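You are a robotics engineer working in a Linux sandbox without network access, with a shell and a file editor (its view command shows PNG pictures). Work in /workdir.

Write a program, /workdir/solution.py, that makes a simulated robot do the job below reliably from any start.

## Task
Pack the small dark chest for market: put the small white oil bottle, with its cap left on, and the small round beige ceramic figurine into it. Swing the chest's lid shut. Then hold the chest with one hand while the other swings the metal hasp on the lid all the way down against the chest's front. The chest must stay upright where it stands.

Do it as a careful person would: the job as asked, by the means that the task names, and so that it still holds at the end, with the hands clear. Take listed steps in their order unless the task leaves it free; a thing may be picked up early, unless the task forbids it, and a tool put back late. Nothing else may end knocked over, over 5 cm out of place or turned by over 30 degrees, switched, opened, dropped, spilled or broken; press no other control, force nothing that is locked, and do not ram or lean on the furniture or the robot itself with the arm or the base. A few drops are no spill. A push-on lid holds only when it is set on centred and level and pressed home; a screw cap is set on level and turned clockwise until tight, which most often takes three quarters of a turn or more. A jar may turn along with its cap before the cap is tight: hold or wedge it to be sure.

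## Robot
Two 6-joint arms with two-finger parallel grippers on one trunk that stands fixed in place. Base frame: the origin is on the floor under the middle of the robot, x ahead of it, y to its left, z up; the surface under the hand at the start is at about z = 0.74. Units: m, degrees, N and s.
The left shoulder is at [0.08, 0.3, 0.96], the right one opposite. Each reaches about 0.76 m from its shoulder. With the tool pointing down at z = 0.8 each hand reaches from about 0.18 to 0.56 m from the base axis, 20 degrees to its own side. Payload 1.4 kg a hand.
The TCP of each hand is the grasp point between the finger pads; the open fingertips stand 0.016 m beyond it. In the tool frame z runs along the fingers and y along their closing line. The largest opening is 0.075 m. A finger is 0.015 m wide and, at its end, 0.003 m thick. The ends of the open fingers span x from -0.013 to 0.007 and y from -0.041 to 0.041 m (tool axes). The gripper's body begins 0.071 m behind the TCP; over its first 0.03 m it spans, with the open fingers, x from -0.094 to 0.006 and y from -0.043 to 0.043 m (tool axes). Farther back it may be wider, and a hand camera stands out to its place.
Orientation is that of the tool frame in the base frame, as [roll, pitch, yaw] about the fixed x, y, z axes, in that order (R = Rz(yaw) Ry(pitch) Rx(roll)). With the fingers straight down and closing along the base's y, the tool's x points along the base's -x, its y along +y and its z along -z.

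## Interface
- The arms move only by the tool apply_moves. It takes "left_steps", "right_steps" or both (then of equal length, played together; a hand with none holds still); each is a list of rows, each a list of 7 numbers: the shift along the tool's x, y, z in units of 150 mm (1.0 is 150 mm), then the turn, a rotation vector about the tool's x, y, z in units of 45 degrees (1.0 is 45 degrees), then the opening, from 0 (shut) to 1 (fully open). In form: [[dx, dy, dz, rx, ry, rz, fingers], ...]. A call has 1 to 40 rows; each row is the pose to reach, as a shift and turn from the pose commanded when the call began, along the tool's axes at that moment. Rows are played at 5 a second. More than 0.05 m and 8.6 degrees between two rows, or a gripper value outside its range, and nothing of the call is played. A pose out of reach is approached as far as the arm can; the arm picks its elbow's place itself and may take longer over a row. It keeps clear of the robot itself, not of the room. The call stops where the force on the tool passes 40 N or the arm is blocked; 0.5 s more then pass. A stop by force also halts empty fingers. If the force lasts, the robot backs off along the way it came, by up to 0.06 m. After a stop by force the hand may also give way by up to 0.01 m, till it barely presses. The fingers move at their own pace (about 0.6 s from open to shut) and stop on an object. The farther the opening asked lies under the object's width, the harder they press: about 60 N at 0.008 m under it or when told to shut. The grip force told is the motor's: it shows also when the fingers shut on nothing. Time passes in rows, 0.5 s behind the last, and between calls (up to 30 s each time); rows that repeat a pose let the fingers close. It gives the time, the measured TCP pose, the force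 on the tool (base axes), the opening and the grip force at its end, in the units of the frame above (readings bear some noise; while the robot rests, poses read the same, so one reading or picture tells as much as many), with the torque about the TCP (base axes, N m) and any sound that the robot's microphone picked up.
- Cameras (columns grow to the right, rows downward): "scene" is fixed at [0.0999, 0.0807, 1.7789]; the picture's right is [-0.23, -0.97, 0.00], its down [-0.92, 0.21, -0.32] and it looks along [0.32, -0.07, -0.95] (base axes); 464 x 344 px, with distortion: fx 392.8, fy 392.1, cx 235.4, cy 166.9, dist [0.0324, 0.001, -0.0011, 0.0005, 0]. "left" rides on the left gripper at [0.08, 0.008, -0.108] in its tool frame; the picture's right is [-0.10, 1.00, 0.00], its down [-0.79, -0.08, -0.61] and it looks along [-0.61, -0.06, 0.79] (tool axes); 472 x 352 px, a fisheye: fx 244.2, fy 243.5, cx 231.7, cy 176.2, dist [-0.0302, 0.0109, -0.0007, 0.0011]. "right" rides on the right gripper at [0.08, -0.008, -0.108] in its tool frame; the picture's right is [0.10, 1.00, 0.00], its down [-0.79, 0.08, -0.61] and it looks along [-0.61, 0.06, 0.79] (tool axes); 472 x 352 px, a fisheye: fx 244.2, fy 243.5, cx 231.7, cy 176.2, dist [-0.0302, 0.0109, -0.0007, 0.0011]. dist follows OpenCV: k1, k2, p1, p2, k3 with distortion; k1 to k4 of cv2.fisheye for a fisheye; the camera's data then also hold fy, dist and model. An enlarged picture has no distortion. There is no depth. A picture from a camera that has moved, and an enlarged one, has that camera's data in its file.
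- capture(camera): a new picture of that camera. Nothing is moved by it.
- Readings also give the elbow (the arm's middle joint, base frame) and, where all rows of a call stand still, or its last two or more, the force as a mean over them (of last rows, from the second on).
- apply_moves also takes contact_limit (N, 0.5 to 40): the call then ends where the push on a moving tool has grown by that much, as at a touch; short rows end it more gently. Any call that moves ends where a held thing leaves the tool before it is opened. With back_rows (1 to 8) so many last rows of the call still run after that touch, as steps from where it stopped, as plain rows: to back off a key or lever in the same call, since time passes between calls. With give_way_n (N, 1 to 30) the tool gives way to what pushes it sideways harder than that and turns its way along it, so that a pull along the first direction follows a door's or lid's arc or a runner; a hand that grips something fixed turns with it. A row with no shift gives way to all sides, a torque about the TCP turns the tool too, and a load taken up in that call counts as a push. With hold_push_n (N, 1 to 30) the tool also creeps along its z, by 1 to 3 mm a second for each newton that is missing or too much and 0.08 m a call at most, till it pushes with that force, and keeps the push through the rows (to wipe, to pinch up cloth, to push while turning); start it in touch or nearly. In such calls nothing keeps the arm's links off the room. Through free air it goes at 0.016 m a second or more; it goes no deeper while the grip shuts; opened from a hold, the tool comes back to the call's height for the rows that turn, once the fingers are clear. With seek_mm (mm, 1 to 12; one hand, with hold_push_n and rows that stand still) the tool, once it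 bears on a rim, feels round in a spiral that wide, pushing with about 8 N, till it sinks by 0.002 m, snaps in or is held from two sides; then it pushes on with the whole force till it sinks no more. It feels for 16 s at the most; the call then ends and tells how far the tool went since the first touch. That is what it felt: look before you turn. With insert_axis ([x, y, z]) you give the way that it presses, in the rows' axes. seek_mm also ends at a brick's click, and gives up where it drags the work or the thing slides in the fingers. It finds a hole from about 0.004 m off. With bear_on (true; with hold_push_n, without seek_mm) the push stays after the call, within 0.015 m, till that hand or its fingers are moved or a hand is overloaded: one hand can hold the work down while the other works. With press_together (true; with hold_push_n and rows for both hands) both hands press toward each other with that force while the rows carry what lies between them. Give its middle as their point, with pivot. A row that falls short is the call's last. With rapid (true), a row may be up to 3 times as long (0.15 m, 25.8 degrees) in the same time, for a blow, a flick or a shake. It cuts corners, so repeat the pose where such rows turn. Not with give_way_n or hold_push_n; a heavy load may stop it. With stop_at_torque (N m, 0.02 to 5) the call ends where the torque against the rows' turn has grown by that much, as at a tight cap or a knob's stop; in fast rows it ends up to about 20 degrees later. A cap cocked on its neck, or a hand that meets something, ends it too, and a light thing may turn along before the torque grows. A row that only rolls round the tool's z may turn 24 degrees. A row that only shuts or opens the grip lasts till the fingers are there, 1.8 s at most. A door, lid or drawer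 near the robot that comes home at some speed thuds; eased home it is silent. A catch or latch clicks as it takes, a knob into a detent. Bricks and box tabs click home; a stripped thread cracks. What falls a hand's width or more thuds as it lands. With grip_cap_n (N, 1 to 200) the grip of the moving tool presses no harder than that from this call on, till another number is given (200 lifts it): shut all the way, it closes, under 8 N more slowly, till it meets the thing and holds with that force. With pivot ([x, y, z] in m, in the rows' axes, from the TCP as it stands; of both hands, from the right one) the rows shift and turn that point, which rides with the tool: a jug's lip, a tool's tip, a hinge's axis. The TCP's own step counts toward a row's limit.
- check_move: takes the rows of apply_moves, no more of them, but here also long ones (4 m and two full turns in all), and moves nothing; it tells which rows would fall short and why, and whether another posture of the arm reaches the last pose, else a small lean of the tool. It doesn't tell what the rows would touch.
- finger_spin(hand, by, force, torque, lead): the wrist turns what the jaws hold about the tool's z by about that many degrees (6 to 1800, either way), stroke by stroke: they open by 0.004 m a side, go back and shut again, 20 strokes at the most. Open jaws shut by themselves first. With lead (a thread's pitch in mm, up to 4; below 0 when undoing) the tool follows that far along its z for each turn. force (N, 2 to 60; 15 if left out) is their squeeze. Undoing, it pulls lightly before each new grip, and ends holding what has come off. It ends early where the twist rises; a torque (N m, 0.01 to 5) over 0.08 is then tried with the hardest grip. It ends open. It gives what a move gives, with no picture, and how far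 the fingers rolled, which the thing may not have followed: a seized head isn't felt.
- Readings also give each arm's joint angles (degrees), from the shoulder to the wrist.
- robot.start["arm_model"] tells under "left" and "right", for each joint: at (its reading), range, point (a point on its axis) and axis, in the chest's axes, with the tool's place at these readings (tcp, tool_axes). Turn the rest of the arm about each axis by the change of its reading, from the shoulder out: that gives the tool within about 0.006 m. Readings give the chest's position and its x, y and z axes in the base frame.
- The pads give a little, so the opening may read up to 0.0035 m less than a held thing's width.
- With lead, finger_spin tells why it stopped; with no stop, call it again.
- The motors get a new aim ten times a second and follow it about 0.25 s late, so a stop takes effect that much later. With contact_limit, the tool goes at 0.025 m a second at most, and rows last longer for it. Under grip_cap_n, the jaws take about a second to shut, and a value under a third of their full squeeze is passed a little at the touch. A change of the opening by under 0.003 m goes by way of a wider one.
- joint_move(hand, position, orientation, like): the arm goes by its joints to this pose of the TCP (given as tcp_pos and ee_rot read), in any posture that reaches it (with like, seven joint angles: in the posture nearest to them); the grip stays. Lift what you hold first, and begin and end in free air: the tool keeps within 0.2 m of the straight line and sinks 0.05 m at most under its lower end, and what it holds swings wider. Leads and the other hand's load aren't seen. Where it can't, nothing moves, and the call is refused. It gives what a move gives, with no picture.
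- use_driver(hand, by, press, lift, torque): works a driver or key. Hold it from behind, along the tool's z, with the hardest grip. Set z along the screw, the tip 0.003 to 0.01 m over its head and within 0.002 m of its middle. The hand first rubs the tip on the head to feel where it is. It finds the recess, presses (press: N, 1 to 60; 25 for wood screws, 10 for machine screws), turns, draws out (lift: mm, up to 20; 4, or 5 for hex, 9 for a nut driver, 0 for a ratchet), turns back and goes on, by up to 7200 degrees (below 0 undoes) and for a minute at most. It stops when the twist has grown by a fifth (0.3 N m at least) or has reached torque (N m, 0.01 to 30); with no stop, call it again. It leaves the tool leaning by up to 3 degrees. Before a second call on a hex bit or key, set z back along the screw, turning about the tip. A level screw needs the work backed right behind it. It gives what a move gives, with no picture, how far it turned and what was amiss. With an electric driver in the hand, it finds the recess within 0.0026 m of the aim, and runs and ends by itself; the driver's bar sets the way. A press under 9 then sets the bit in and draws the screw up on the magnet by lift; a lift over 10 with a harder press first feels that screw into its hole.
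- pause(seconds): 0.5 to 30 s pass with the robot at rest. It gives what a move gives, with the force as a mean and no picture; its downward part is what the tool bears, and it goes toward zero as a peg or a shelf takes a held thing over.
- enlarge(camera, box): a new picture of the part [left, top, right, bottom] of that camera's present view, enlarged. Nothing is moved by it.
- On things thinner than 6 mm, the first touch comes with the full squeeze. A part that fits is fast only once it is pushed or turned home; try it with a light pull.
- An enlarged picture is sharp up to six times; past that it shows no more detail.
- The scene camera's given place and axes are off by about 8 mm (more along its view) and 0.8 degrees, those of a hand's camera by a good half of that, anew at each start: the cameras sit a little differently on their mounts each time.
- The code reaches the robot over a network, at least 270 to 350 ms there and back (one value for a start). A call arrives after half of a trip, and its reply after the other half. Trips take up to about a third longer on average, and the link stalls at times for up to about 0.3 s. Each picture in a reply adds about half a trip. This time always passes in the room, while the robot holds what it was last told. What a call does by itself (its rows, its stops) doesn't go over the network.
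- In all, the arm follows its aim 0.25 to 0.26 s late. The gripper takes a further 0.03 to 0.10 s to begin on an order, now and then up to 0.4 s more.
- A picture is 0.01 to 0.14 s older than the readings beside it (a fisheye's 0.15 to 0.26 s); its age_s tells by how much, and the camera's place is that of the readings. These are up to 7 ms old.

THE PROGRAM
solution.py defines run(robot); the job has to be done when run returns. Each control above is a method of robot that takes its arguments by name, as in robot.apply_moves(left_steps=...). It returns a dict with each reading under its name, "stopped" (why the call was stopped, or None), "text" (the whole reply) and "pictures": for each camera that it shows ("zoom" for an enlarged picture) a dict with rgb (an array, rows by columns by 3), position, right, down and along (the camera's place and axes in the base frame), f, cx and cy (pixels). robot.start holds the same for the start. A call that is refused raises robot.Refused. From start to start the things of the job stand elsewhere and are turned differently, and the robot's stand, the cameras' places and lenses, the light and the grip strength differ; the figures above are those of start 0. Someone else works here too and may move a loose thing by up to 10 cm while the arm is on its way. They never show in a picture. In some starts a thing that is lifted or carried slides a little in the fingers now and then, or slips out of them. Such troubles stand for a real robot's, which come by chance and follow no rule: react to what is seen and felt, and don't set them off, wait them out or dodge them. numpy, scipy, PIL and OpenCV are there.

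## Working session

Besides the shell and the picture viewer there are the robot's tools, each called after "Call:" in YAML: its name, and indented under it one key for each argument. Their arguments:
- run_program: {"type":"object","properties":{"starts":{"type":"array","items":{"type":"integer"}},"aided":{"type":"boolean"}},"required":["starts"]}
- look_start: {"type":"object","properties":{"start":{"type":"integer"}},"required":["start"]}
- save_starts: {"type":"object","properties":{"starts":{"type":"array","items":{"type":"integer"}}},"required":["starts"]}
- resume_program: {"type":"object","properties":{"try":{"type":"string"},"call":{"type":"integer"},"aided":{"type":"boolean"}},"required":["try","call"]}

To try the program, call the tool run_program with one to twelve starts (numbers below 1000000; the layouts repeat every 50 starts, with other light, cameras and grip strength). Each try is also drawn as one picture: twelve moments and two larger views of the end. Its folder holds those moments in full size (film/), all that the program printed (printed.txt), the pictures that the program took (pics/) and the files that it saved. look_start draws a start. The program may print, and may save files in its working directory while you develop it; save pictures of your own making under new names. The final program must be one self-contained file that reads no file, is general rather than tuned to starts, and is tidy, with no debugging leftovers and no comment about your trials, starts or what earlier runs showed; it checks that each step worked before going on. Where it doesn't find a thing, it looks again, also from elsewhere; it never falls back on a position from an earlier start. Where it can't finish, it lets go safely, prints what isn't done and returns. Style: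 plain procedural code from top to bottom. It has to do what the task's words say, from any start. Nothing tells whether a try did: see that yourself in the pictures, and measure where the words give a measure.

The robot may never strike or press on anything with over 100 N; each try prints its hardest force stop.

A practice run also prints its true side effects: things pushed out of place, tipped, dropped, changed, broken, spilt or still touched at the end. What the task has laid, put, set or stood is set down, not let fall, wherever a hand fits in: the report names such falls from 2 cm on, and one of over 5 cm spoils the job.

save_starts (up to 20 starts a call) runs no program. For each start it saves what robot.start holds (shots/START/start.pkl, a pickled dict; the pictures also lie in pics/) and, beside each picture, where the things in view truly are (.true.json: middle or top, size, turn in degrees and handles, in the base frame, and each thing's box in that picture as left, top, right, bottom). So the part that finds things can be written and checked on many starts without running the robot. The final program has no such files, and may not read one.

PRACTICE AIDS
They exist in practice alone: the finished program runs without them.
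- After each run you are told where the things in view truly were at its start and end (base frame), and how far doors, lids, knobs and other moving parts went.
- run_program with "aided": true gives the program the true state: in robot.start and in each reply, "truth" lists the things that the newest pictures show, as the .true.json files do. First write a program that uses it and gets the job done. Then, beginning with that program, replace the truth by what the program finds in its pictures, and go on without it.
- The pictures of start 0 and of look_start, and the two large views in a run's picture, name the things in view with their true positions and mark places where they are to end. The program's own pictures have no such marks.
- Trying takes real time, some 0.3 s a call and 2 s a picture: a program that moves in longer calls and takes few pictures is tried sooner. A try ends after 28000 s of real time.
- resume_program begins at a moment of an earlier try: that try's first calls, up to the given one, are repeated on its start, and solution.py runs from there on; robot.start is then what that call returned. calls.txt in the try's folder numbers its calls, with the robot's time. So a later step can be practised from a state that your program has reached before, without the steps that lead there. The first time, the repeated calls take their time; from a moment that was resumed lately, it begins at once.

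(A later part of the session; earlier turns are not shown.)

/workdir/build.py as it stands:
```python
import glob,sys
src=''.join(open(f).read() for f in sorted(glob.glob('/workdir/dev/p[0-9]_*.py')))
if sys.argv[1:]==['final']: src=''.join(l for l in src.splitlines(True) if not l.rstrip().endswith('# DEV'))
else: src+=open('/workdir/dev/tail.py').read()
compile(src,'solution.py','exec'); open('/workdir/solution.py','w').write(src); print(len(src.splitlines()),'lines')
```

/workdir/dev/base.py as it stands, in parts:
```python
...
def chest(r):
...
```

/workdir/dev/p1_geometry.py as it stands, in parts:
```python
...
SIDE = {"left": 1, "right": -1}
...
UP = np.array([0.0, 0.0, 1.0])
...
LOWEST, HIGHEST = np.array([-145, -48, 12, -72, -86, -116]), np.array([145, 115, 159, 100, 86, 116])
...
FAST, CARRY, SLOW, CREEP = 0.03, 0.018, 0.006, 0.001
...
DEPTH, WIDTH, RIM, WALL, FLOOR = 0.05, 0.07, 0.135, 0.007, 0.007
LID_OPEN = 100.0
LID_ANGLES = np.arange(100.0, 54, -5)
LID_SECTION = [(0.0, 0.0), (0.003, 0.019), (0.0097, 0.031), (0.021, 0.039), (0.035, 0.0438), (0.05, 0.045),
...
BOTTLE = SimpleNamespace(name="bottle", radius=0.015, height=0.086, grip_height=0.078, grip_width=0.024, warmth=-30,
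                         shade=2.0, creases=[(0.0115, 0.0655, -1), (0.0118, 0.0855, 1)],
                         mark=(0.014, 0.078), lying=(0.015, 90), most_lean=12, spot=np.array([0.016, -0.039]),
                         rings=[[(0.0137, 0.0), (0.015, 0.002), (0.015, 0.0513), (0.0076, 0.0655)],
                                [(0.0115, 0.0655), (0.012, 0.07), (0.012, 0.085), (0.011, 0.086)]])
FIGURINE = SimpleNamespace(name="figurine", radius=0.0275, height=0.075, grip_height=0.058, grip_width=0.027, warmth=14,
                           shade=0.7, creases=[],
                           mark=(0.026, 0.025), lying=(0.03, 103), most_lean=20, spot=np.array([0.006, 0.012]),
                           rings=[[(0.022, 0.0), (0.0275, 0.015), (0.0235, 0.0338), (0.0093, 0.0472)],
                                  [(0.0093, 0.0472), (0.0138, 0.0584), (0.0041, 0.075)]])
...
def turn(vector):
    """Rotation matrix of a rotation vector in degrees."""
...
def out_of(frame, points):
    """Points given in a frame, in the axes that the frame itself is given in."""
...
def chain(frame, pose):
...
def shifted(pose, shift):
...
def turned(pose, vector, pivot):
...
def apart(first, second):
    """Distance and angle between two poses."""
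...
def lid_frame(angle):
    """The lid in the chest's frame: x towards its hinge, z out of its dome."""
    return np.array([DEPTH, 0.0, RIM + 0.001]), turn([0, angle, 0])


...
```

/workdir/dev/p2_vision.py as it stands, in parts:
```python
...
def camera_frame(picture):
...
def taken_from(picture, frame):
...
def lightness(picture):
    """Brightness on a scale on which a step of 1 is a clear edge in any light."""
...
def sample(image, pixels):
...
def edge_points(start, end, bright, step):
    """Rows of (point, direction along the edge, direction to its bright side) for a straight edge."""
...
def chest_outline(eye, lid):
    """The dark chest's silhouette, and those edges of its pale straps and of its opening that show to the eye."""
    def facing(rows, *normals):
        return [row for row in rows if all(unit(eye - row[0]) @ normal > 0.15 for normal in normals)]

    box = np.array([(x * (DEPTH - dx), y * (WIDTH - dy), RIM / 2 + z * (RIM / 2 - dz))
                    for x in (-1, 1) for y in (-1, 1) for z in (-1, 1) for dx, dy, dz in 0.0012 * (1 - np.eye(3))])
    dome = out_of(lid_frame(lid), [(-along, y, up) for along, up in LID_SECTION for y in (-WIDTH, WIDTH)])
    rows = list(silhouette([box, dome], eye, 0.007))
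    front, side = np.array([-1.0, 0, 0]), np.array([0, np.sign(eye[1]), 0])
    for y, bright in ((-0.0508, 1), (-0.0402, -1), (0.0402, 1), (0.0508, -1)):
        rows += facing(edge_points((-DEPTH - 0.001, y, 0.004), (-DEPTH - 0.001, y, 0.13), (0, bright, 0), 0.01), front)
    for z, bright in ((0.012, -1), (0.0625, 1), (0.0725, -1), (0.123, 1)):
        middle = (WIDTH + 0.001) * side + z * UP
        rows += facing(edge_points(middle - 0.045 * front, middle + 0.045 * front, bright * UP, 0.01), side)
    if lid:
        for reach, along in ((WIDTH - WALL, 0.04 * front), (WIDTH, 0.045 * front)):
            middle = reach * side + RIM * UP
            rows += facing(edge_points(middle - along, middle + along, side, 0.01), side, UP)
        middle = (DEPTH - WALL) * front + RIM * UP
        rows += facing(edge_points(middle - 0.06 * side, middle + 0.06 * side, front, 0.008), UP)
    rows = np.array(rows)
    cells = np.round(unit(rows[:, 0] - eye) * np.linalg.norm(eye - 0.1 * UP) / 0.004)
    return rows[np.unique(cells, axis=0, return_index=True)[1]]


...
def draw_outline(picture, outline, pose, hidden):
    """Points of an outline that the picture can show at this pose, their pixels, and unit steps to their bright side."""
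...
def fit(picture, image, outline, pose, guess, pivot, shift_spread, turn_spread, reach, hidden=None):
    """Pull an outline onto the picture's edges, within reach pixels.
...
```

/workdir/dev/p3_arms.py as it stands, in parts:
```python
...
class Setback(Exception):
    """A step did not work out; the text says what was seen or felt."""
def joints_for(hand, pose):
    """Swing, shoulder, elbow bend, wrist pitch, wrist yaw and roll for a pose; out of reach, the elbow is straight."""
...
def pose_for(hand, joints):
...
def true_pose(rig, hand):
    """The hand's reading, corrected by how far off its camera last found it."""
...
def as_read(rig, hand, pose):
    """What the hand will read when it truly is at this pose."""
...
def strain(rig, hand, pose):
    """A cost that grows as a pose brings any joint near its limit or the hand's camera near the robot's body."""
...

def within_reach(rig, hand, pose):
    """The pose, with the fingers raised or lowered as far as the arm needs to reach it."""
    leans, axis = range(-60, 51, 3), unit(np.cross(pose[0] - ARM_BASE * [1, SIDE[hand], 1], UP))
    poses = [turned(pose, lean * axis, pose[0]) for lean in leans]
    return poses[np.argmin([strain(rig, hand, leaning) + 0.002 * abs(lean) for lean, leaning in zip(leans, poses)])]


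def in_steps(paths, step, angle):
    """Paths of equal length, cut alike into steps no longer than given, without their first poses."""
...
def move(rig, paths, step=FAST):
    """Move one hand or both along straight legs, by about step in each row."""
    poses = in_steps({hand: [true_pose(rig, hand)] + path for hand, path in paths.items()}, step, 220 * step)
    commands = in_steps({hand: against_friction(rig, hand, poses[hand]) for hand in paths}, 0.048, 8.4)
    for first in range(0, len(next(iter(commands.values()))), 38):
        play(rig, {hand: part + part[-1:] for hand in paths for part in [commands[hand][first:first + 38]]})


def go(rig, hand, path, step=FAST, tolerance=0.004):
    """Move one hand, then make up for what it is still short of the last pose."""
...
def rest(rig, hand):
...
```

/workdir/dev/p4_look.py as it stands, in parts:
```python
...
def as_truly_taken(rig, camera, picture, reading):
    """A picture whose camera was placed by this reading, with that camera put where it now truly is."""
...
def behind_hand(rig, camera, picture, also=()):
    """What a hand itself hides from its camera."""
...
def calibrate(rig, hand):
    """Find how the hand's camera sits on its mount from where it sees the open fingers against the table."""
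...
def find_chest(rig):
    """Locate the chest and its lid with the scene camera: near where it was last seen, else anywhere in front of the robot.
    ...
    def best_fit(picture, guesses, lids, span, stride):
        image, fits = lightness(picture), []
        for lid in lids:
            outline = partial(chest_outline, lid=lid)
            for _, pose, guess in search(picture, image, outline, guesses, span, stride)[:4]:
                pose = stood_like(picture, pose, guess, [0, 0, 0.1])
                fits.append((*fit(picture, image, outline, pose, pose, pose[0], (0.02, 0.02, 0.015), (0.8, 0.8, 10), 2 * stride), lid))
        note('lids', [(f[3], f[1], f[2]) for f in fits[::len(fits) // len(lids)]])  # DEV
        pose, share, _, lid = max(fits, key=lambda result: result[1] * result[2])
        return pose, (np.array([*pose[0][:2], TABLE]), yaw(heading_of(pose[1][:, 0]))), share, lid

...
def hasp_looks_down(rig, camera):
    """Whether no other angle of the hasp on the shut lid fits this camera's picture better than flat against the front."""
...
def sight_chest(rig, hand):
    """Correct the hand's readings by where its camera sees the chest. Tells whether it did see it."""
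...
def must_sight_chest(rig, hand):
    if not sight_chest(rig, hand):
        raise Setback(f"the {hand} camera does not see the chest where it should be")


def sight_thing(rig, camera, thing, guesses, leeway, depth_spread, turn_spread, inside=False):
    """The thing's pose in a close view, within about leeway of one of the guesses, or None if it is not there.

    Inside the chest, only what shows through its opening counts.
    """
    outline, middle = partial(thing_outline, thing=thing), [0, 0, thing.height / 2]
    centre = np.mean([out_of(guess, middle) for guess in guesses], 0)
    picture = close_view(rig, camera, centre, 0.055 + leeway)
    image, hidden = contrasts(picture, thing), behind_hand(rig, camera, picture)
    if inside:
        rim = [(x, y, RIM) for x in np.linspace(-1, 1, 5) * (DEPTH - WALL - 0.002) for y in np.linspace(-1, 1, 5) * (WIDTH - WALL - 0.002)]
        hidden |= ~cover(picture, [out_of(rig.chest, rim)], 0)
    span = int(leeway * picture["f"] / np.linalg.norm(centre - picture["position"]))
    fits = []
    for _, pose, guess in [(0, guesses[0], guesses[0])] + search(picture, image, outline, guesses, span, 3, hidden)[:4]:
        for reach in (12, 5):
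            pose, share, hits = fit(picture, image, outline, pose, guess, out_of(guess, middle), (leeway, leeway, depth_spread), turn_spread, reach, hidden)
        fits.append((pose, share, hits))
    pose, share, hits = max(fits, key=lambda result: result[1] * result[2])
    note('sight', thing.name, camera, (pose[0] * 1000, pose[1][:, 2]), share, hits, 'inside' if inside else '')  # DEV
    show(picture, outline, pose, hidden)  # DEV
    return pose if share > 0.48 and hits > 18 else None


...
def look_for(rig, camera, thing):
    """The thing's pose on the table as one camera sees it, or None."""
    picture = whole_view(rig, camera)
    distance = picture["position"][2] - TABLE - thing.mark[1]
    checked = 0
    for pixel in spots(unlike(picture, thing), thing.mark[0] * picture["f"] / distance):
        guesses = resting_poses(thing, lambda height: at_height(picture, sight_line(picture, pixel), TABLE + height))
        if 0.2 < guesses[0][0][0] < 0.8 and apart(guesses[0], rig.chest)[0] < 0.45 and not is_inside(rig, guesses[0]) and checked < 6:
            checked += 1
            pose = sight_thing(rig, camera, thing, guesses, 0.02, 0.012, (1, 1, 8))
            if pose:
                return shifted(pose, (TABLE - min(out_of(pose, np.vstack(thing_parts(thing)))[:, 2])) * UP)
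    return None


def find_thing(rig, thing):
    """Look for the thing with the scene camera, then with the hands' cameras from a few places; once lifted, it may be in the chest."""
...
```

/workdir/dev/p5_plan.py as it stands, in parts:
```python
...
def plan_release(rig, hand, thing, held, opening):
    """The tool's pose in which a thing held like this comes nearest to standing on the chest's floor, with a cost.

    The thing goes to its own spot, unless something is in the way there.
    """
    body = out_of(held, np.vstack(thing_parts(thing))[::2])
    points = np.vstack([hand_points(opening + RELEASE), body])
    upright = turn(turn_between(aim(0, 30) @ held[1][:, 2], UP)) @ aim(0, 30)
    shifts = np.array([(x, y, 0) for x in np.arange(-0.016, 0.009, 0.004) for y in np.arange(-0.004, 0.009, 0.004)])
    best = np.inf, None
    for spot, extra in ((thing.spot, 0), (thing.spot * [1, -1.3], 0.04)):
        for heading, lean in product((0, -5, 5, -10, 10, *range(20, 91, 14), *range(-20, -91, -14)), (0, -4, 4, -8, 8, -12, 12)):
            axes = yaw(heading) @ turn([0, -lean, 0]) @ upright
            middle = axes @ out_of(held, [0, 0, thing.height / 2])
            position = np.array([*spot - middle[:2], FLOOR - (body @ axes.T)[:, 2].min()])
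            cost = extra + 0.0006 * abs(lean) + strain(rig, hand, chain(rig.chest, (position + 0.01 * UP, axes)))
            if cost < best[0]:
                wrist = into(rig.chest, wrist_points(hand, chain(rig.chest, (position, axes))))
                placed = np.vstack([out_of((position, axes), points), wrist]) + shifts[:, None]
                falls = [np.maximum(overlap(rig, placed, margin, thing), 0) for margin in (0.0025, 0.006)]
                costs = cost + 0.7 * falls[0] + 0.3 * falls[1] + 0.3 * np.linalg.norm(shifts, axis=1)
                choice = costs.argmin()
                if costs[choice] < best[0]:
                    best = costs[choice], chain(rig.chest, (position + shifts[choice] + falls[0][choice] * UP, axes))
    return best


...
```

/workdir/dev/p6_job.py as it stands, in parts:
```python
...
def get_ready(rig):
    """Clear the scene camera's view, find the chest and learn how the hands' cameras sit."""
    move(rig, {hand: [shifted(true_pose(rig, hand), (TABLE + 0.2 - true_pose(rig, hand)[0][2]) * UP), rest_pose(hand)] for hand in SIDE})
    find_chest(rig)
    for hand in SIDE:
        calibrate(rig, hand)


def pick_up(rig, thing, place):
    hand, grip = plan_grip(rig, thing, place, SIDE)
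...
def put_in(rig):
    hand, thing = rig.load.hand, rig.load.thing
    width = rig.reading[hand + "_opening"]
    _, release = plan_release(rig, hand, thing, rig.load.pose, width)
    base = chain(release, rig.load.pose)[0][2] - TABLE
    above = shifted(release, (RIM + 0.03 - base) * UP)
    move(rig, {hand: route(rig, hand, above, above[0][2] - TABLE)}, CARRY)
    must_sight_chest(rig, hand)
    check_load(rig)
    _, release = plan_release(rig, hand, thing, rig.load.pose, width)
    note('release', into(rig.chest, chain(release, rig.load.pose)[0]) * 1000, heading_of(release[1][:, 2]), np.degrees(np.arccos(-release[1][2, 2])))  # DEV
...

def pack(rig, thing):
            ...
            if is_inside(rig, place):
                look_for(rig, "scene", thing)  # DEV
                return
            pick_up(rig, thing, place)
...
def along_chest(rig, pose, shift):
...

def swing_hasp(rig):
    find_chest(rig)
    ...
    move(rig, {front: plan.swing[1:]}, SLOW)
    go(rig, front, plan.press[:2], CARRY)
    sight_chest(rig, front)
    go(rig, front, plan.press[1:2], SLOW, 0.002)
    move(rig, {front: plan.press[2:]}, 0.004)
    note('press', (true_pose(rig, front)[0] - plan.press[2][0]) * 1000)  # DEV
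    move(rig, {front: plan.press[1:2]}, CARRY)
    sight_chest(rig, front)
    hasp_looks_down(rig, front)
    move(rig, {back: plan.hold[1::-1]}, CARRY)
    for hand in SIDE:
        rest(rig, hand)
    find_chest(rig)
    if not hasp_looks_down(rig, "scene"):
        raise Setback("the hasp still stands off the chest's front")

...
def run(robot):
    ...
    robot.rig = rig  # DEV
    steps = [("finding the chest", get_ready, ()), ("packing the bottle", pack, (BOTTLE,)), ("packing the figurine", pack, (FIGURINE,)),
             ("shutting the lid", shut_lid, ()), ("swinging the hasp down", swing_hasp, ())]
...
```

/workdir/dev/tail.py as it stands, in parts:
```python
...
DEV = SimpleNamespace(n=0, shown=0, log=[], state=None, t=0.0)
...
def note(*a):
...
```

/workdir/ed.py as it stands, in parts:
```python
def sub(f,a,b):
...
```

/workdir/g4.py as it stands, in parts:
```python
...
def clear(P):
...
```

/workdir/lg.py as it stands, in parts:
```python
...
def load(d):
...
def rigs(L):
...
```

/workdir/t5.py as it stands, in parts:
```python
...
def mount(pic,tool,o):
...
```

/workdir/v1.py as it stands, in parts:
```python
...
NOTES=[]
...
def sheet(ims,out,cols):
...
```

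View /tmp/a.png

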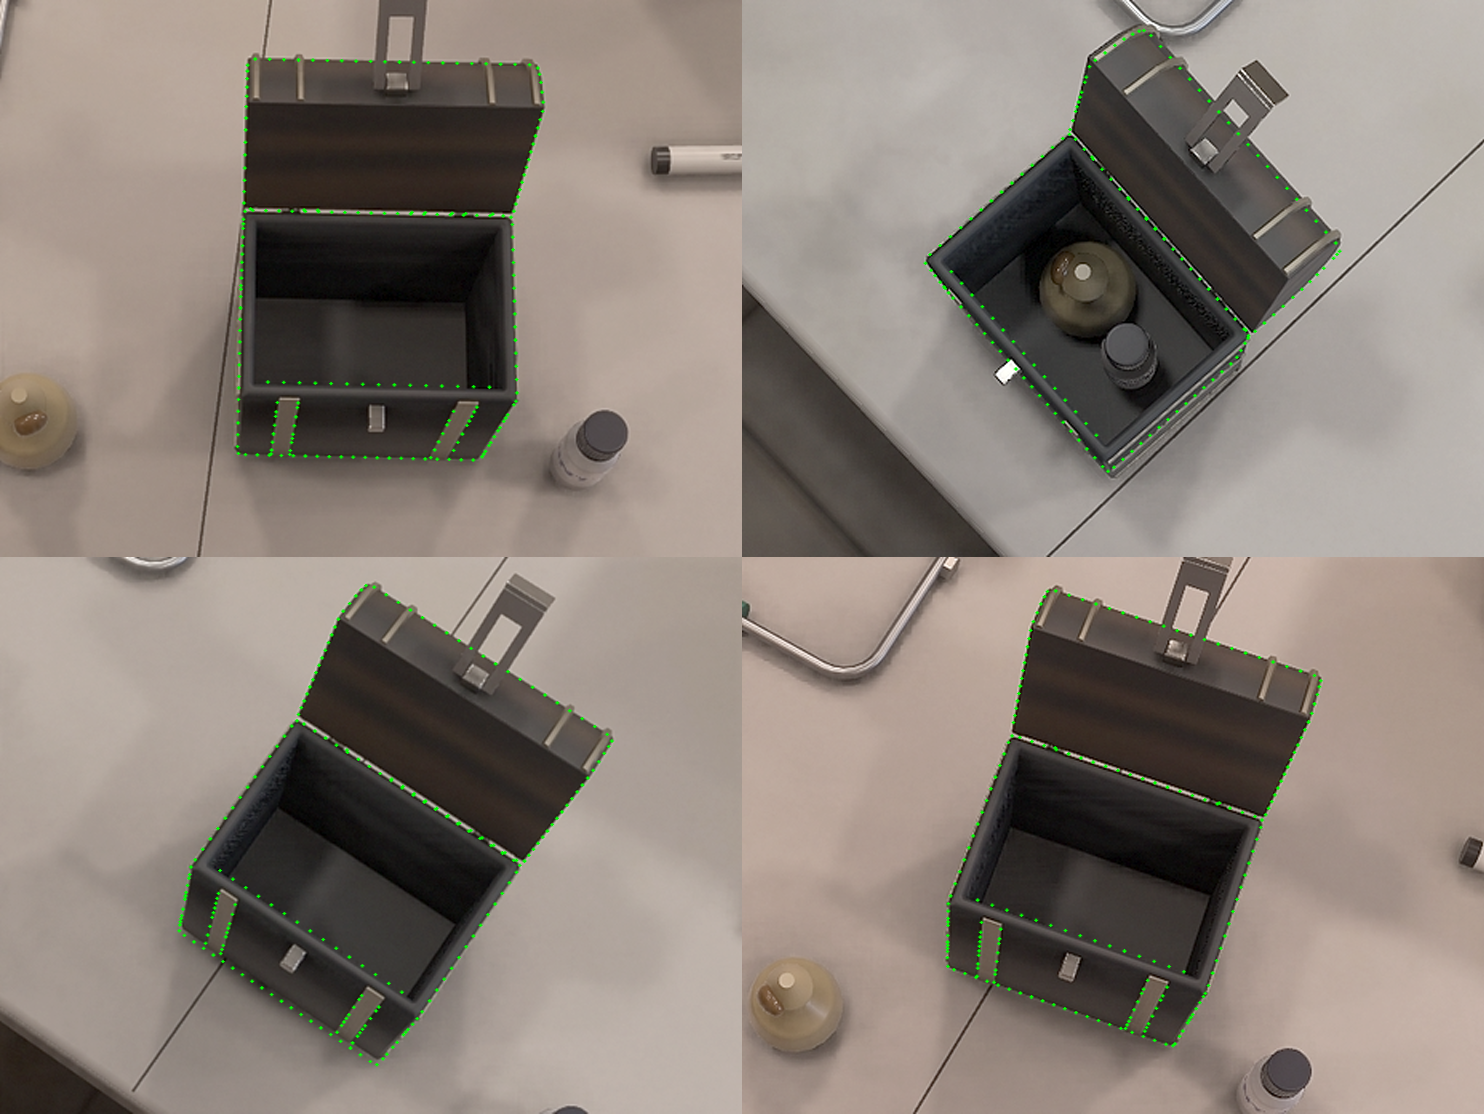

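```bash
cd /workdir && cat > t25.py <<'E'
"which points of the chest outline miss in the scene close-ups"
from lg import *
def resid(pic,o,pose,limit=4):
    image=lightness(pic); points,pixels,normals=draw_outline(pic,o,pose,None)
    offsets=np.arange(-limit-1.5,limit+1.6,0.5)
    pr=sample(image,pixels[:,None]+offsets[:,None]*normals[:,None])
    steps,offsets=(pr[:,6:]-pr[:,:-6]).max(2),offsets[3:-3]
    peak=(np.minimum(steps,1+0.2*steps)*np.exp(-0.5*(offsets/limit)**2)).argmax(1); h=steps[np.arange(len(peak)),peak]
    return points,pixels,offsets[peak],h
ims=[]
for d,n,lid in (('runs/021_start14',3,100),('runs/021_start14',3,80),('runs/021_start8',94,100),('runs/021_start12',3,100)):
    L=load(d)
    for m,name,k,r,rig in rigs(L):
        if m==n+1: ch,mt=rig.chest,rig.mount
    for m,name,k,r,rig in rigs(L):
        if m==n:
            pic=taken_from(r['pictures']['zoom'],chain(mt['scene'],camera_frame(r['pictures']['zoom'])))
            o=partial(chest_outline,lid=lid)
            pose,share,hits=fit(pic,lightness(pic),o,ch,ch,ch[0],(0.02,0.02,0.015),(0.8,0.8,10),8)
            print(share,hits,(pose[0]-ch[0])*1000)
            s=2.4; im=cv2.resize((255*(pic['rgb']/255.)**.7).astype('uint8'),None,fx=s,fy=s,interpolation=cv2.INTER_CUBIC)
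            for p,px,m_,h in zip(*resid(pic,o,pose)):
                col=(0,0,255) if h<.6 else (0,255,0) if abs(m_)<=1 else (255,0,0)
                cv2.circle(im,tuple(np.round(((px+.5)*s-.5)*8).astype(int)),14,col,-1,cv2.LINE_AA,3)
            ims.append(im[:740,230:950])
sheet(ims,'/tmp/a.png',2)
E
python3 t25.py
```

```text
0.74311626 149.36636 [-1.46405466 -0.08602671  4.36351162]
0.82219815 157.86205 [ 0.07824116 -0.01862436 -0.23594305]
0.6126421 93.121605 [-0.06655991  0.07666996 -0.7900703 ]
0.6972766 138.06076 [-1.1477594  -0.35086625  0.10148777]
```

View /tmp/a.png

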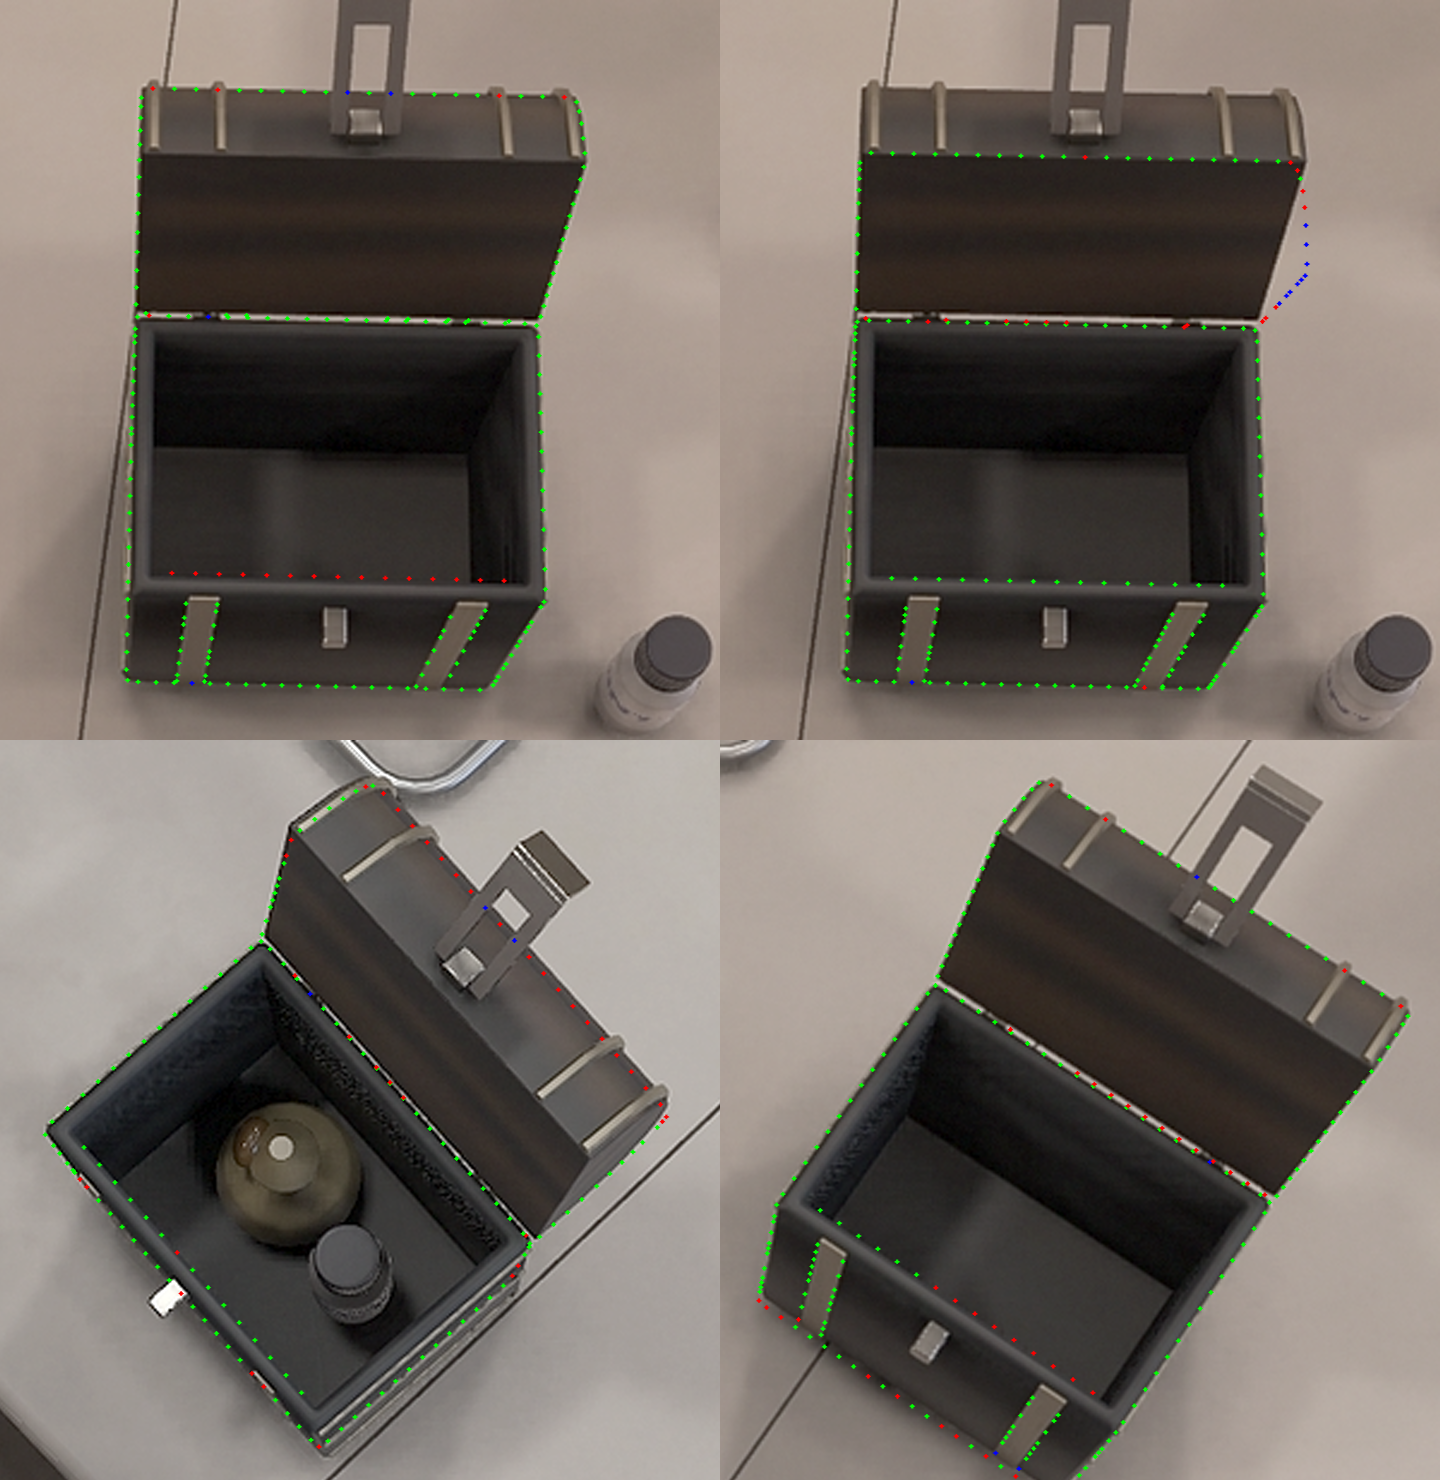

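```bash
cd /workdir && cat > t26.py <<'E'
"hinge offset of the open lid from all logged sightings"
from lg import *
import v1, random
items=[]
for d in sorted(glob.glob('runs/01[78]_start*')+glob.glob('runs/021_start*')):
    L=load(d); N=open(d+'/notes.txt').read().splitlines()
    hand={int(l.split()[0]):float(l.split()[-2]) for l in N if 'sight chest' in l}; scene={int(l.split()[0]) for l in N if 'scene chest' in l and l.split()[-1]=='100'}
    R=list(rigs(L))
    for (n,name,k,r,rig),(_,_,_,_,nxt) in zip(R,R[1:]):
        if rig.lid!=100 or nxt.lid!=100: continue
        if n in scene and n<8:
            items.append(('scene',taken_from(r['pictures']['zoom'],chain(nxt.mount['scene'],camera_frame(r['pictures']['zoom']))),None,nxt.chest,nxt.chest[0],(0.02,0.02,0.015),(.8,.8,10)))
        elif n in hand and hand[n]>.6 and rig.load is None:
            h=k['camera']; rig.drift=nxt.drift; pic=as_truly_taken(rig,h,r['pictures'][h],rig.reading)
            items.append(('hand',pic,behind_hand(rig,h,pic),rig.chest,true_pose(rig,h)[0],0.012,4))
random.seed(1); random.shuffle(items); items=[i for i in items if i[0]=='scene'][:20]+[i for i in items if i[0]=='hand'][:45]
ims=[lightness(i[1]) for i in items]
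for dx in (0,.001,.002,.003):
    row=[]
    for dz in (-.001,0,.001,.002,.003):
        v1.lid_frame=lambda a:(np.array([DEPTH+dx,0,RIM+.001+dz]),turn([0,a,0]))
        S=[fit(p,im,partial(chest_outline,lid=100),c,c,pv,s,t,6,hid)[1] for (kind,p,hid,c,pv,s,t),im in zip(items,ims)]
        row.append('%.3f/%.3f'%(np.mean(S[:20]),np.mean(S[20:])))
    print(dx,*row,flush=True)
E
time python3 t26.py
```

```text
0 0.736/0.751 0.744/0.749 0.803/0.740 0.828/0.744 0.835/0.728
0.001 0.832/0.760 0.855/0.753 0.865/0.767 0.883/0.752 0.904/0.731
0.002 0.876/0.760 0.893/0.762 0.905/0.770 0.911/0.757 0.879/0.723
0.003 0.895/0.754 0.898/0.772 0.880/0.772 0.816/0.737 0.761/0.718
real	2m55.561s
user	2m50.354s
sys	0m4.540s
```

```bash
cd /workdir && cat ed.py && python3 - <<'E'
from ed import sub
sub('p1_geometry.py','''    """The lid in the chest's frame: x towards its hinge, z out of its dome."""
    return np.array([DEPTH, 0.0, RIM + 0.001]), turn([0, angle, 0])''','''    """The lid in the chest's frame: x towards its hinge, z out of its dome."""
    return turned((np.array([DEPTH, 0.0, RIM + 0.001]), np.eye(3)), [0, angle, 0], HINGE)''')
sub('p1_geometry.py','''LID_OPEN = 100.0
''','''HINGE, LID_OPEN = np.array([0.0515, 0.0, 0.1357]), 100.0
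''')
sub('p2_vision.py','''        rows += facing(edge_points(middle - 0.06 * side, middle + 0.06 * side, front, 0.008), UP)
''','''        rows += facing(edge_points(middle - 0.06 * side, middle + 0.06 * side, front, 0.008), UP)
        middle, axes = out_of(lid_frame(lid), 2 * DEPTH * front), lid_frame(lid)[1]
        rows += facing(edge_points(middle - 0.06 * side, middle + 0.06 * side, axes @ UP, 0.007), axes @ front, -axes @ UP)
''')
sub('p2_vision.py','''and those edges of its pale straps and of its opening that show to the eye.''','''and those edges of its pale straps, its opening and its lid that show to the eye.''')
E
cat > t27.py <<'E'
"re-run the scene close-ups: scores per lid angle"
from lg import *
import v1
class Fake:
    def __init__(s,r,start): s.r=r; s.start=start
    def enlarge(s,**k): return s.r
for d in sorted(glob.glob(sys.argv[1])):
    L=load(d); N=open(d+'/notes.txt').read().splitlines(); scene=[int(l.split()[0]) for l in N if 'scene chest' in l]
    scene={scene[0],scene[min(4,len(scene)-1)],scene[-1],scene[-2]}; out=[]
    for n,name,k,r,rig in rigs(L):
        if n in scene and rig.chest is not None or n in scene and 0:
            rig.robot=Fake(r,L[0][3]); rig.mount=dict(rig.mount); NOTES.clear()
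            try: find_chest(rig)
            except Exception as e: out.append(repr(e))
            l=[x for x in NOTES if x[0]=='lids'][0][1]
            out.append(' '.join('%d'%(s*h) for _,s,h in l)+' ->%d %.2f |'%(rig.lid,NOTES[-1][3]))
    print(d[5:],*out,flush=True)
E
time python3 t27.py 'runs/021_start*'; python3 t27.py 'runs/01[78]_start*'
```

```text
def sub(f,a,b):
    f='/workdir/dev/'+f if '/' not in f else f
    s=open(f).read(); assert s.count(a)==1,(f,a,s.count(a)); open(f,'w').write(s.replace(a,b))
021_start11 193 108 99 93 64 ->100 0.92 | 28 27 27 29 100 ->0 0.88 | 30 29 27 36 104 ->0 0.90 |
021_start12 192 88 86 89 80 ->100 0.92 | 27 30 26 34 95 ->0 0.87 | 24 28 29 33 99 ->0 0.87 |
021_start13 220 127 152 133 86 ->100 0.94 | 51 49 45 50 132 ->0 0.93 | 50 47 33 49 131 ->0 0.93 |
021_start14 185 103 97 109 89 ->100 0.90 | 179 112 116 110 91 ->100 0.88 | 184 108 115 110 87 ->100 0.88 |
021_start15 187 110 108 74 80 ->100 0.90 | 38 37 43 20 104 ->0 0.87 | 20 22 24 38 100 ->0 0.86 |
021_start16 211 121 101 112 75 ->100 0.95 | 29 29 32 32 102 ->0 0.88 | 29 30 30 34 120 ->0 0.93 |
021_start17 209 127 162 130 101 ->100 0.94 | 41 40 39 50 126 ->0 0.93 | 44 39 42 48 122 ->0 0.92 |
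021_start8 108 37 46 41 36 ->100 0.78 | 86 75 32 37 37 ->100 0.72 | 91 75 33 38 29 ->100 0.73 |
017_start10 205 135 142 115 91 ->100 0.92 | 207 124 138 116 95 ->100 0.93 | 211 127 141 113 90 ->100 0.93 |
017_start2 122 39 32 50 40 ->100 0.86 | 20 7 11 8 53 ->0 0.80 | 20 8 12 8 54 ->0 0.80 |
017_start6 155 65 71 56 43 ->100 0.91 | 15 16 20 11 64 ->0 0.87 | 21 23 26 17 62 ->0 0.86 |
017_start7 201 118 139 117 56 ->100 0.93 | 34 34 39 34 98 ->0 0.84 | 31 32 29 41 104 ->0 0.85 |
017_start8 145 70 43 39 34 ->100 0.90 | 145 72 44 36 36 ->100 0.90 | 146 71 44 38 34 ->100 0.90 |
017_start9 221 126 156 132 95 ->100 0.95 | 219 132 161 131 82 ->100 0.95 | 219 131 159 129 83 ->100 0.95 |
018_start10 222 129 143 128 92 ->100 0.94 | 46 41 46 50 117 ->0 0.89 | 48 45 45 45 122 ->0 0.90 |
018_start7 207 121 142 113 55 ->100 0.93 | 38 37 38 44 104 ->0 0.85 | 34 39 35 43 109 ->0 0.89 |
018_start8 151 81 48 33 44 ->100 0.91 | 22 25 18 19 63 ->0 0.85 | 24 25 17 16 65 ->0 0.87 |
018_start9 222 123 152 126 76 ->100 0.95 | 43 44 43 45 134 ->0 0.95 | 44 45 43 43 130 ->0 0.93 |
real	0m20.876s
user	0m19.483s
sys	0m1.494s
```

```bash
cd /workdir && python3 - <<'E'
from ed import sub
sub('p5_plan.py','''            cost = extra + 0.0006 * abs(lean) + strain(rig, hand, chain(rig.chest, (position + 0.01 * UP, axes)))
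''','''            way_in = [chain(rig.chest, (position + height * UP, axes)) for height in (0.01, RIM)]
            cost = extra + 0.0006 * abs(lean) + strain(rig, hand, way_in[0]) + 0.5 * strain(rig, hand, way_in[1])
''')
sub('p3_arms.py','''    """Move one hand or both along straight legs, by about step in each row."""
    poses = in_steps({hand: [true_pose(rig, hand)] + path for hand, path in paths.items()}, step, 220 * step)
''','''    """Move one hand or both along straight legs, by about step in each row; where the arm needs it, the fingers lean."""
    poses = in_steps({hand: [true_pose(rig, hand)] + path for hand, path in paths.items()}, step, 220 * step)
    poses = {hand: [pose if shortfall(rig, hand, pose) < 0.006 else within_reach(rig, hand, pose) for pose in poses[hand]] for hand in paths}
''')
sub('p3_arms.py','''def within_reach(rig, hand, pose):''','''def shortfall(rig, hand, pose):
    """How far from a pose the limits of the joints leave the hand."""
    pose = as_read(rig, hand, pose)
    return apart(pose, pose_for(hand, np.clip(joints_for(hand, pose), LOWEST, HIGHEST)))[0]


def within_reach(rig, hand, pose):''')
sub('p6_job.py','''    above = shifted(release, (RIM + 0.03 - base) * UP)
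''','''    above = shifted(release, (RIM + 0.03 - base) * UP)
    above = above if strain(rig, hand, above) < 0.1 else within_reach(rig, hand, above)
''')
sub('p4_look.py','''key=lambda result: result[1] * result[2])
        return pose, (np.array''','''key=lambda result: result[1] * result[2] * (1.15 if result[3] == rig.lid else 1))
        return pose, (np.array''')
E
ls shots | tr '\n' ' '; cat t13.py
```

```text
0 1 10 11 12 13 14 15 16 17 18 19 2 20 21 22 23 24 25 26 27 28 29 3 30 31 32 33 34 35 36 37 38 39 4 5 6 7 8 9 from v1 import *
def mkrig(C):
    return SimpleNamespace(chest=C,lid=100,drift={h:(np.zeros(3),np.eye(3)) for h in SIDE},seen={},load=None)
def ht(C,R): z=C[1].T@R[:,2]; return '%3.0f/%2.0f'%(heading_of(z),np.degrees(np.arccos(-z[2])))
if __name__=='__main__':
 for s in (map(int,sys.argv[1:]) if sys.argv[1:] else range(40)):
    T=truthS(s); C=true_chest(T); rig=mkrig(C); line='%2d %s'%(s,C[0][:2].round(2)); t0=time.time()
    for th,nm in((BOTTLE,'small oil bottle'),(FIGURINE,'cream hen figurine')): rig.seen[th.name]=(th,(np.array([*T[nm]['centre'][:2],TABLE]),np.eye(3)))
    for th in(BOTTLE,FIGURINE):
        P=rig.seen[th.name][1]
        h,g=plan_grip(rig,th,P,SIDE); held=seen_from(g,P); c,rel=plan_release(rig,h,th,held,th.grip_width)
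        Q=chain(rel,held); rig.seen[th.name]=(th,Q)
        line+=' | %s %s c%.3f b%2.0f put %s at %s b%2.0f'%(h[0],ht(C,g[1]),NOTES[-1][3],NOTES[-1][4][2],ht(C,rel[1]),(into(C,Q[0])*1000-[0,0,8]).round().astype(int),joints_for(h,rel)[2])
    A,B=plan_closing(rig,'right','left'),plan_closing(rig,'left','right'); p=min(A,B,key=lambda p:p.cost)
    print(line,'|',p.front[0],'%.3f %.3f'%(A.cost,B.cost),' '.join(ht(C,getattr(p,k)[1][1]) for k in('push','hold','lower','swing','press')),'%.0fs'%(time.time()-t0))
```

```bash
cd /workdir && (python3 t13.py $(seq 0 2 39) > /tmp/p_a.txt 2>&1 &) ; python3 t13.py $(seq 1 2 39) > /tmp/p_b.txt 2>&1; sleep 20; cat /tmp/p_a.txt /tmp/p_b.txt | sort -n | cut -d'|' -f1-3 | cut -c1-150
```

```text
 1 [0.43 0.13] | l -23/35 c0.013 b65 put -76/43 at [ 13 -41   3] b98 | l   6/30 c0.017 b98 put   0/30 at [ 2 16 10] b105 
 3 [0.42 0.01] | r  68/35 c0.014 b121 put  90/27 at [  0 -37   1] b79 | r  65/40 c0.025 b55 put   5/36 at [ 7 20 15] b76 
 5 [ 0.49 -0.02] | r  25/45 c0.015 b120 put -20/45 at [ 20 -31   9] b66 | l -76/40 c0.020 b68 put  -0/36 at [ 7 16 13] b67 
 7 [ 0.45 -0.05] | l -26/45 c0.016 b40 put -90/45 at [  0 -39   2] b64 | l -19/30 c0.017 b106 put   0/30 at [ 2 12 10] b63 
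 9 [0.48 0.  ] | r  50/45 c0.017 b112 put -20/45 at [ 20 -31   9] b61 | l   2/30 c0.017 b108 put  -0/30 at [ 2 12 10] b71 
11 [0.44 0.05] | l -51/30 c0.012 b62 put -90/30 at [  0 -39   2] b71 | l  -6/30 c0.016 b100 put   0/30 at [ 2 12 10] b89 
13 [0.56 0.05] | l -28/45 c0.016 b52 put -20/45 at [ 20 -31   9] b67 | l -53/40 c0.020 b128 put   0/36 at [ 7 16 13] b61 
15 [0.42 0.16] | l -44/35 c0.013 b100 put -76/43 at [ 13 -41   3] b102 | l  19/30 c0.018 b125 put   0/30 at [ 2 16 10] b110 
17 [0.52 0.03] | l  -4/45 c0.023 b37 put -20/45 at [ 20 -31   9] b76 | l  -2/40 c0.017 b104 put   0/32 at [-3 12 12] b66 
19 [ 0.45 -0.07] | r   8/45 c0.015 b129 put -20/45 at [ 20 -31   9] b96 | l -58/40 c0.019 b125 put  -0/36 at [ 7 16 13] b61 
21 [ 0.44 -0.  ] | l -51/40 c0.014 b44 put -76/44 at [ 13 -38   6] b78 | r  61/35 c0.017 b50 put   0/31 at [-1 16 11] b70 
23 [ 0.45 -0.05] | l -26/45 c0.016 b40 put -90/45 at [  0 -39   2] b64 | l -16/30 c0.017 b93 put   0/30 at [ 2 12 10] b63 
25 [0.47 0.2 ] | l -32/45 c0.015 b108 put -20/45 at [ 20 -31   9] b110 | l  12/30 c0.017 b101 put   0/30 at [ 2 16 10] b100 
27 [0.44 0.02] | l -56/35 c0.010 b38 put -90/35 at [  0 -39  -1] b73 | l -17/30 c0.016 b115 put  -0/30 at [ 2 12 10] b83 
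29 [0.47 0.18] | l -38/35 c0.014 b94 put -76/43 at [ 13 -41   4] b88 | l  18/30 c0.017 b92 put   0/30 at [ 2 16 10] b99 
31 [0.58 0.05] | l -26/45 c0.017 b43 put -20/45 at [ 20 -31   9] b58 | l -20/40 c0.020 b119 put   0/36 at [ 7 16 13] b51 
33 [0.61 0.05] | l -24/50 c0.025 b37 put -20/50 at [ 20 -31  17] b52 | l  -3/55 c0.032 b118 put   0/43 at [ 6 16 20] b45 
35 [0.58 0.  ] | r  15/50 c0.027 b103 put -10/50 at [ 16 -31  19] b53 | l -16/55 c0.036 b120 put   0/47 at [ 1 16 35] b55 
37 [0.58 0.  ] | r  15/50 c0.026 b104 put -10/50 at [ 16 -31  19] b55 | l  -4/50 c0.032 b116 put   0/42 at [ 1 16 27] b49 
39 [0.53 0.05] | l -29/45 c0.016 b59 put -20/45 at [ 20 -31   9] b74 | l  -8/40 c0.018 b122 put   0/32 at [-3 12 12] b63 
```

```bash
cd /workdir && sleep 45; cat /tmp/p_a.txt | sort -n | cut -d'|' -f1-3 | cut -c1-150
```

```text
 0 [0.43 0.1 ] | l -26/35 c0.013 b65 put -76/43 at [ 13 -41   3] b93 | l -29/30 c0.019 b127 put   0/30 at [ 2 16 10] b100 
 2 [ 0.41 -0.05] | l -59/35 c0.011 b39 put -90/35 at [  0 -39  -1] b64 | l -22/30 c0.016 b98 put   0/30 at [ 2 12 10] b72 
 4 [ 0.43 -0.03] | l -51/35 c0.013 b45 put -76/43 at [ 13 -41   3] b75 | r  67/35 c0.018 b56 put   0/31 at [-1 16 11] b79 
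 6 [0.44 0.03] | r  75/40 c0.015 b121 put  90/28 at [  0 -40   2] b81 | l  24/40 c0.037 b57 put   5/36 at [ 7 20 15] b94 
 8 [0.41 0.14] | l  -8/35 c0.015 b94 put -76/43 at [ 13 -41   3] b101 | l  39/30 c0.019 b126 put   0/30 at [ 2 16 10] b111 
10 [0.51 0.05] | r  60/45 c0.018 b90 put -20/45 at [ 20 -31   9] b55 | l -30/30 c0.018 b121 put  -0/30 at [ 2 16 10] b66 
12 [ 0.52 -0.09] | r   5/45 c0.015 b118 put -20/45 at [ 20 -31   9] b80 | r  48/50 c0.020 b46 put   0/38 at [ 2 16 12] b76 
14 [ 0.42 -0.08] | r  55/45 c0.017 b126 put -20/45 at [ 20 -31   9] b105 | r  47/30 c0.017 b77 put  -0/30 at [ 2 12 10] b96 
16 [ 0.48 -0.03] | r  38/45 c0.016 b116 put -20/45 at [ 20 -31   9] b83 | r  42/30 c0.017 b83 put   0/30 at [ 2 12 10] b72 
18 [0.54 0.02] | l -38/45 c0.019 b30 put -20/45 at [ 20 -31   9] b67 | l  -3/40 c0.018 b128 put  -0/36 at [ 7 16 13] b61 
20 [0.52 0.16] | l -40/35 c0.013 b67 put -76/43 at [ 13 -41   3] b69 | l   9/30 c0.017 b120 put   0/30 at [ 2 16 10] b82 
22 [ 0.47 -0.08] | r   7/45 c0.015 b130 put -20/45 at [ 20 -31   9] b91 | r  33/45 c0.021 b110 put   0/37 at [ 5 16 13] b87 
24 [ 0.5  -0.03] | r  13/45 c0.015 b107 put -20/45 at [ 20 -31   9] b75 | l -10/40 c0.018 b115 put  -0/36 at [ 7 16 13] b60 
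26 [0.41 0.1 ] | l -49/25 c0.010 b40 put -90/25 at [  0 -35  -1] b85 | l   5/40 c0.017 b115 put   0/32 at [-3 16 12] b107 
28 [0.42 0.04] | l -53/30 c0.009 b62 put -90/30 at [  0 -39  -1] b74 | r  64/40 c0.018 b43 put   0/36 at [ 7 12 13] b71 
30 [ 0.52 -0.04] | r  -1/45 c0.015 b118 put -20/45 at [ 20 -31   9] b72 | r  44/40 c0.017 b86 put   0/32 at [-3 12 12] b62 
32 [0.54 0.06] | l -20/45 c0.016 b64 put -20/45 at [ 20 -31   9] b72 | l -11/40 c0.017 b112 put  -0/32 at [-3 12 12] b62 
34 [0.47 0.06] | l -48/35 c0.013 b67 put -76/43 at [ 13 -41   3] b81 | l  -2/30 c0.017 b98 put   0/30 at [ 2 16 10] b84 
36 [0.39 0.13] | l -59/25 c0.008 b72 put -90/25 at [  0 -31  -1] b97 | l -86/40 c0.022 b86 put   0/32 at [-3 16 12] b115 
38 [0.47 0.09] | l -29/35 c0.013 b56 put -76/43 at [ 13 -41   3] b84 | l  -8/30 c0.017 b113 put  -0/30 at [ 2 16 10] b88 
```

```bash
cd /workdir && python3 - <<'E'
from ed import sub
sub('p5_plan.py','''0.5 * strain(rig, hand, way_in[1])''','''0.15 * strain(rig, hand, way_in[1])''')
E
(python3 t13.py 33 35 8 > /tmp/p_a.txt 2>&1 &) ; python3 t13.py 37 31 17 18 > /tmp/p_b.txt 2>&1;  cat /tmp/p_a.txt /tmp/p_b.txt | sort -n | cut -c1-220
```

```text
 8 [0.41 0.14] | l  -8/35 c0.015 b94 put -76/43 at [ 13 -41   3] b101 | l  39/30 c0.019 b126 put   0/30 at [ 2 16 10] b111 | l 0.091 0.079  65/70  70/80 -64/70 -55/50 -65/55 30s
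17 [0.52 0.03] | r  29/45 c0.020 b97 put -20/45 at [ 20 -31   9] b44 | l  -2/40 c0.017 b104 put   0/32 at [-3 12 12] b66 | l 0.024 0.010  65/70  70/80 -48/70 -35/50 -35/55 23s
18 [0.54 0.02] | l -38/45 c0.019 b30 put -20/45 at [ 20 -31   9] b67 | l  -3/40 c0.018 b128 put  -0/36 at [ 7 16 13] b61 | l 0.025 0.009  65/70  70/80 -48/70 -35/50 -35/55 21s
31 [0.58 0.05] | l -26/45 c0.016 b43 put -20/45 at [ 20 -31   9] b58 | l -20/40 c0.018 b119 put   0/36 at [ 7 16 13] b51 | r 0.020 0.022 -65/80 -70/80  48/77  35/50  35/55 20s
33 [0.61 0.05] | l -24/50 c0.024 b37 put -20/50 at [ 20 -31  17] b52 | l  -3/55 c0.029 b118 put   0/43 at [ 6 16 20] b45 | r 0.032 0.042 -45/80 -60/80  48/77  35/50  35/55 21s
35 [0.58 0.  ] | r  15/50 c0.026 b103 put -10/50 at [ 16 -31  19] b53 | l -16/50 c0.031 b115 put   0/42 at [ 1 16 27] b47 | r 0.023 0.023 -55/80 -70/80  48/77  35/50  35/55 19s
37 [0.58 0.  ] | r  15/50 c0.024 b104 put -20/50 at [ 20 -31  17] b43 | l  -4/55 c0.028 b120 put   0/43 at [ 6 16 20] b48 | r 0.019 0.019 -65/80 -70/80  48/77  35/50  35/55 22s
```

```bash
cd /workdir && python3 - <<'E'
from ed import sub
sub('p4_look.py','''    if not sight_chest(rig, hand):
        raise Setback(f"the {hand} camera does not see the chest where it should be")
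''','''    """Sight the chest, if need be from further back and with the camera looking lower."""
    tool = true_pose(rig, hand)
    for back in (0.0, 0.03, 0.06):
        if back:
            move(rig, {hand: [chain(tool, (-back * UP, turn([0, 300 * back, 0])))]}, CARRY)
        if sight_chest(rig, hand):
            return
    raise Setback(f"the {hand} camera does not see the chest where it should be")
''')
sub('p4_look.py','''def sight_thing(rig, camera, thing, guesses, leeway, depth_spread, turn_spread, inside=False):''','''def sight_thing(rig, camera, thing, guesses, leeway, depth_spread, turn_spread, inside=False, least_share=0.48):''')
sub('p4_look.py','''    return pose if share > 0.48 and hits > 18 else None''','''    return pose if share > least_share and hits > 18 else None''')
sub('p4_look.py','''0.02, 0.012, (1, 1, 8))''','''0.02, 0.012, (1, 1, 8), least_share=0.55)''')
sub('p6_job.py','''    """Clear the scene camera's view, find the chest and learn how the hands' cameras sit."""''','''    """Clear the scene camera's view, find the chest, learn how the hands' cameras sit and find the two things."""''')
sub('p6_job.py','''        calibrate(rig, hand)
''','''        calibrate(rig, hand)
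    for thing in (BOTTLE, FIGURINE):
        find_thing(rig, thing)
''')
sub('p6_job.py','''                look_for(rig, "scene", thing)  # DEV
''','')
sub('p6_job.py','''    go(rig, front, plan.press[:2], CARRY)
    sight_chest(rig, front)
    go(rig, front, plan.press[1:2], SLOW, 0.002)
    move(rig, {front: plan.press[2:]}, 0.004)
    note('press', (true_pose(rig, front)[0] - plan.press[2][0]) * 1000)  # DEV
    move(rig, {front: plan.press[1:2]}, CARRY)
    sight_chest(rig, front)
    hasp_looks_down(rig, front)
    move(rig, {back: plan.hold[1::-1]}, CARRY)
    for hand in SIDE:
        rest(rig, hand)
    find_chest(rig)
    if not hasp_looks_down(rig, "scene"):
''','''    go(rig, front, plan.press[:2], CARRY)
    sight_chest(rig, front)
    is_down = any(press_hasp(rig, front, plan.press, depth) for depth in (0.0, 0.003, 0.006))
    move(rig, {back: plan.hold[1::-1]}, CARRY)
    for hand in SIDE:
        rest(rig, hand)
    find_chest(rig)
    if not (is_down and hasp_looks_down(rig, "scene")):
''')
sub('p6_job.py','''def swing_hasp(rig):''','''def press_hasp(rig, hand, path, depth):
    """Push the hasp home, by this much deeper than planned. Tells whether the hand's camera then sees it down."""
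    go(rig, hand, path[1:2], SLOW, 0.002)
    move(rig, {hand: [along_chest(rig, path[2], [depth, 0, 0])]}, 0.004)
    note('press', (true_pose(rig, hand)[0] - path[2][0]) * 1000)  # DEV
    move(rig, {hand: path[1:2]}, CARRY)
    sight_chest(rig, hand)
    return hasp_looks_down(rig, hand)


def swing_hasp(rig):''')
sub('p6_job.py','''("finding the chest", get_ready, ())''','''("finding the things", get_ready, ())''')
E
python3 build.py
```

```text
1285 lines
```

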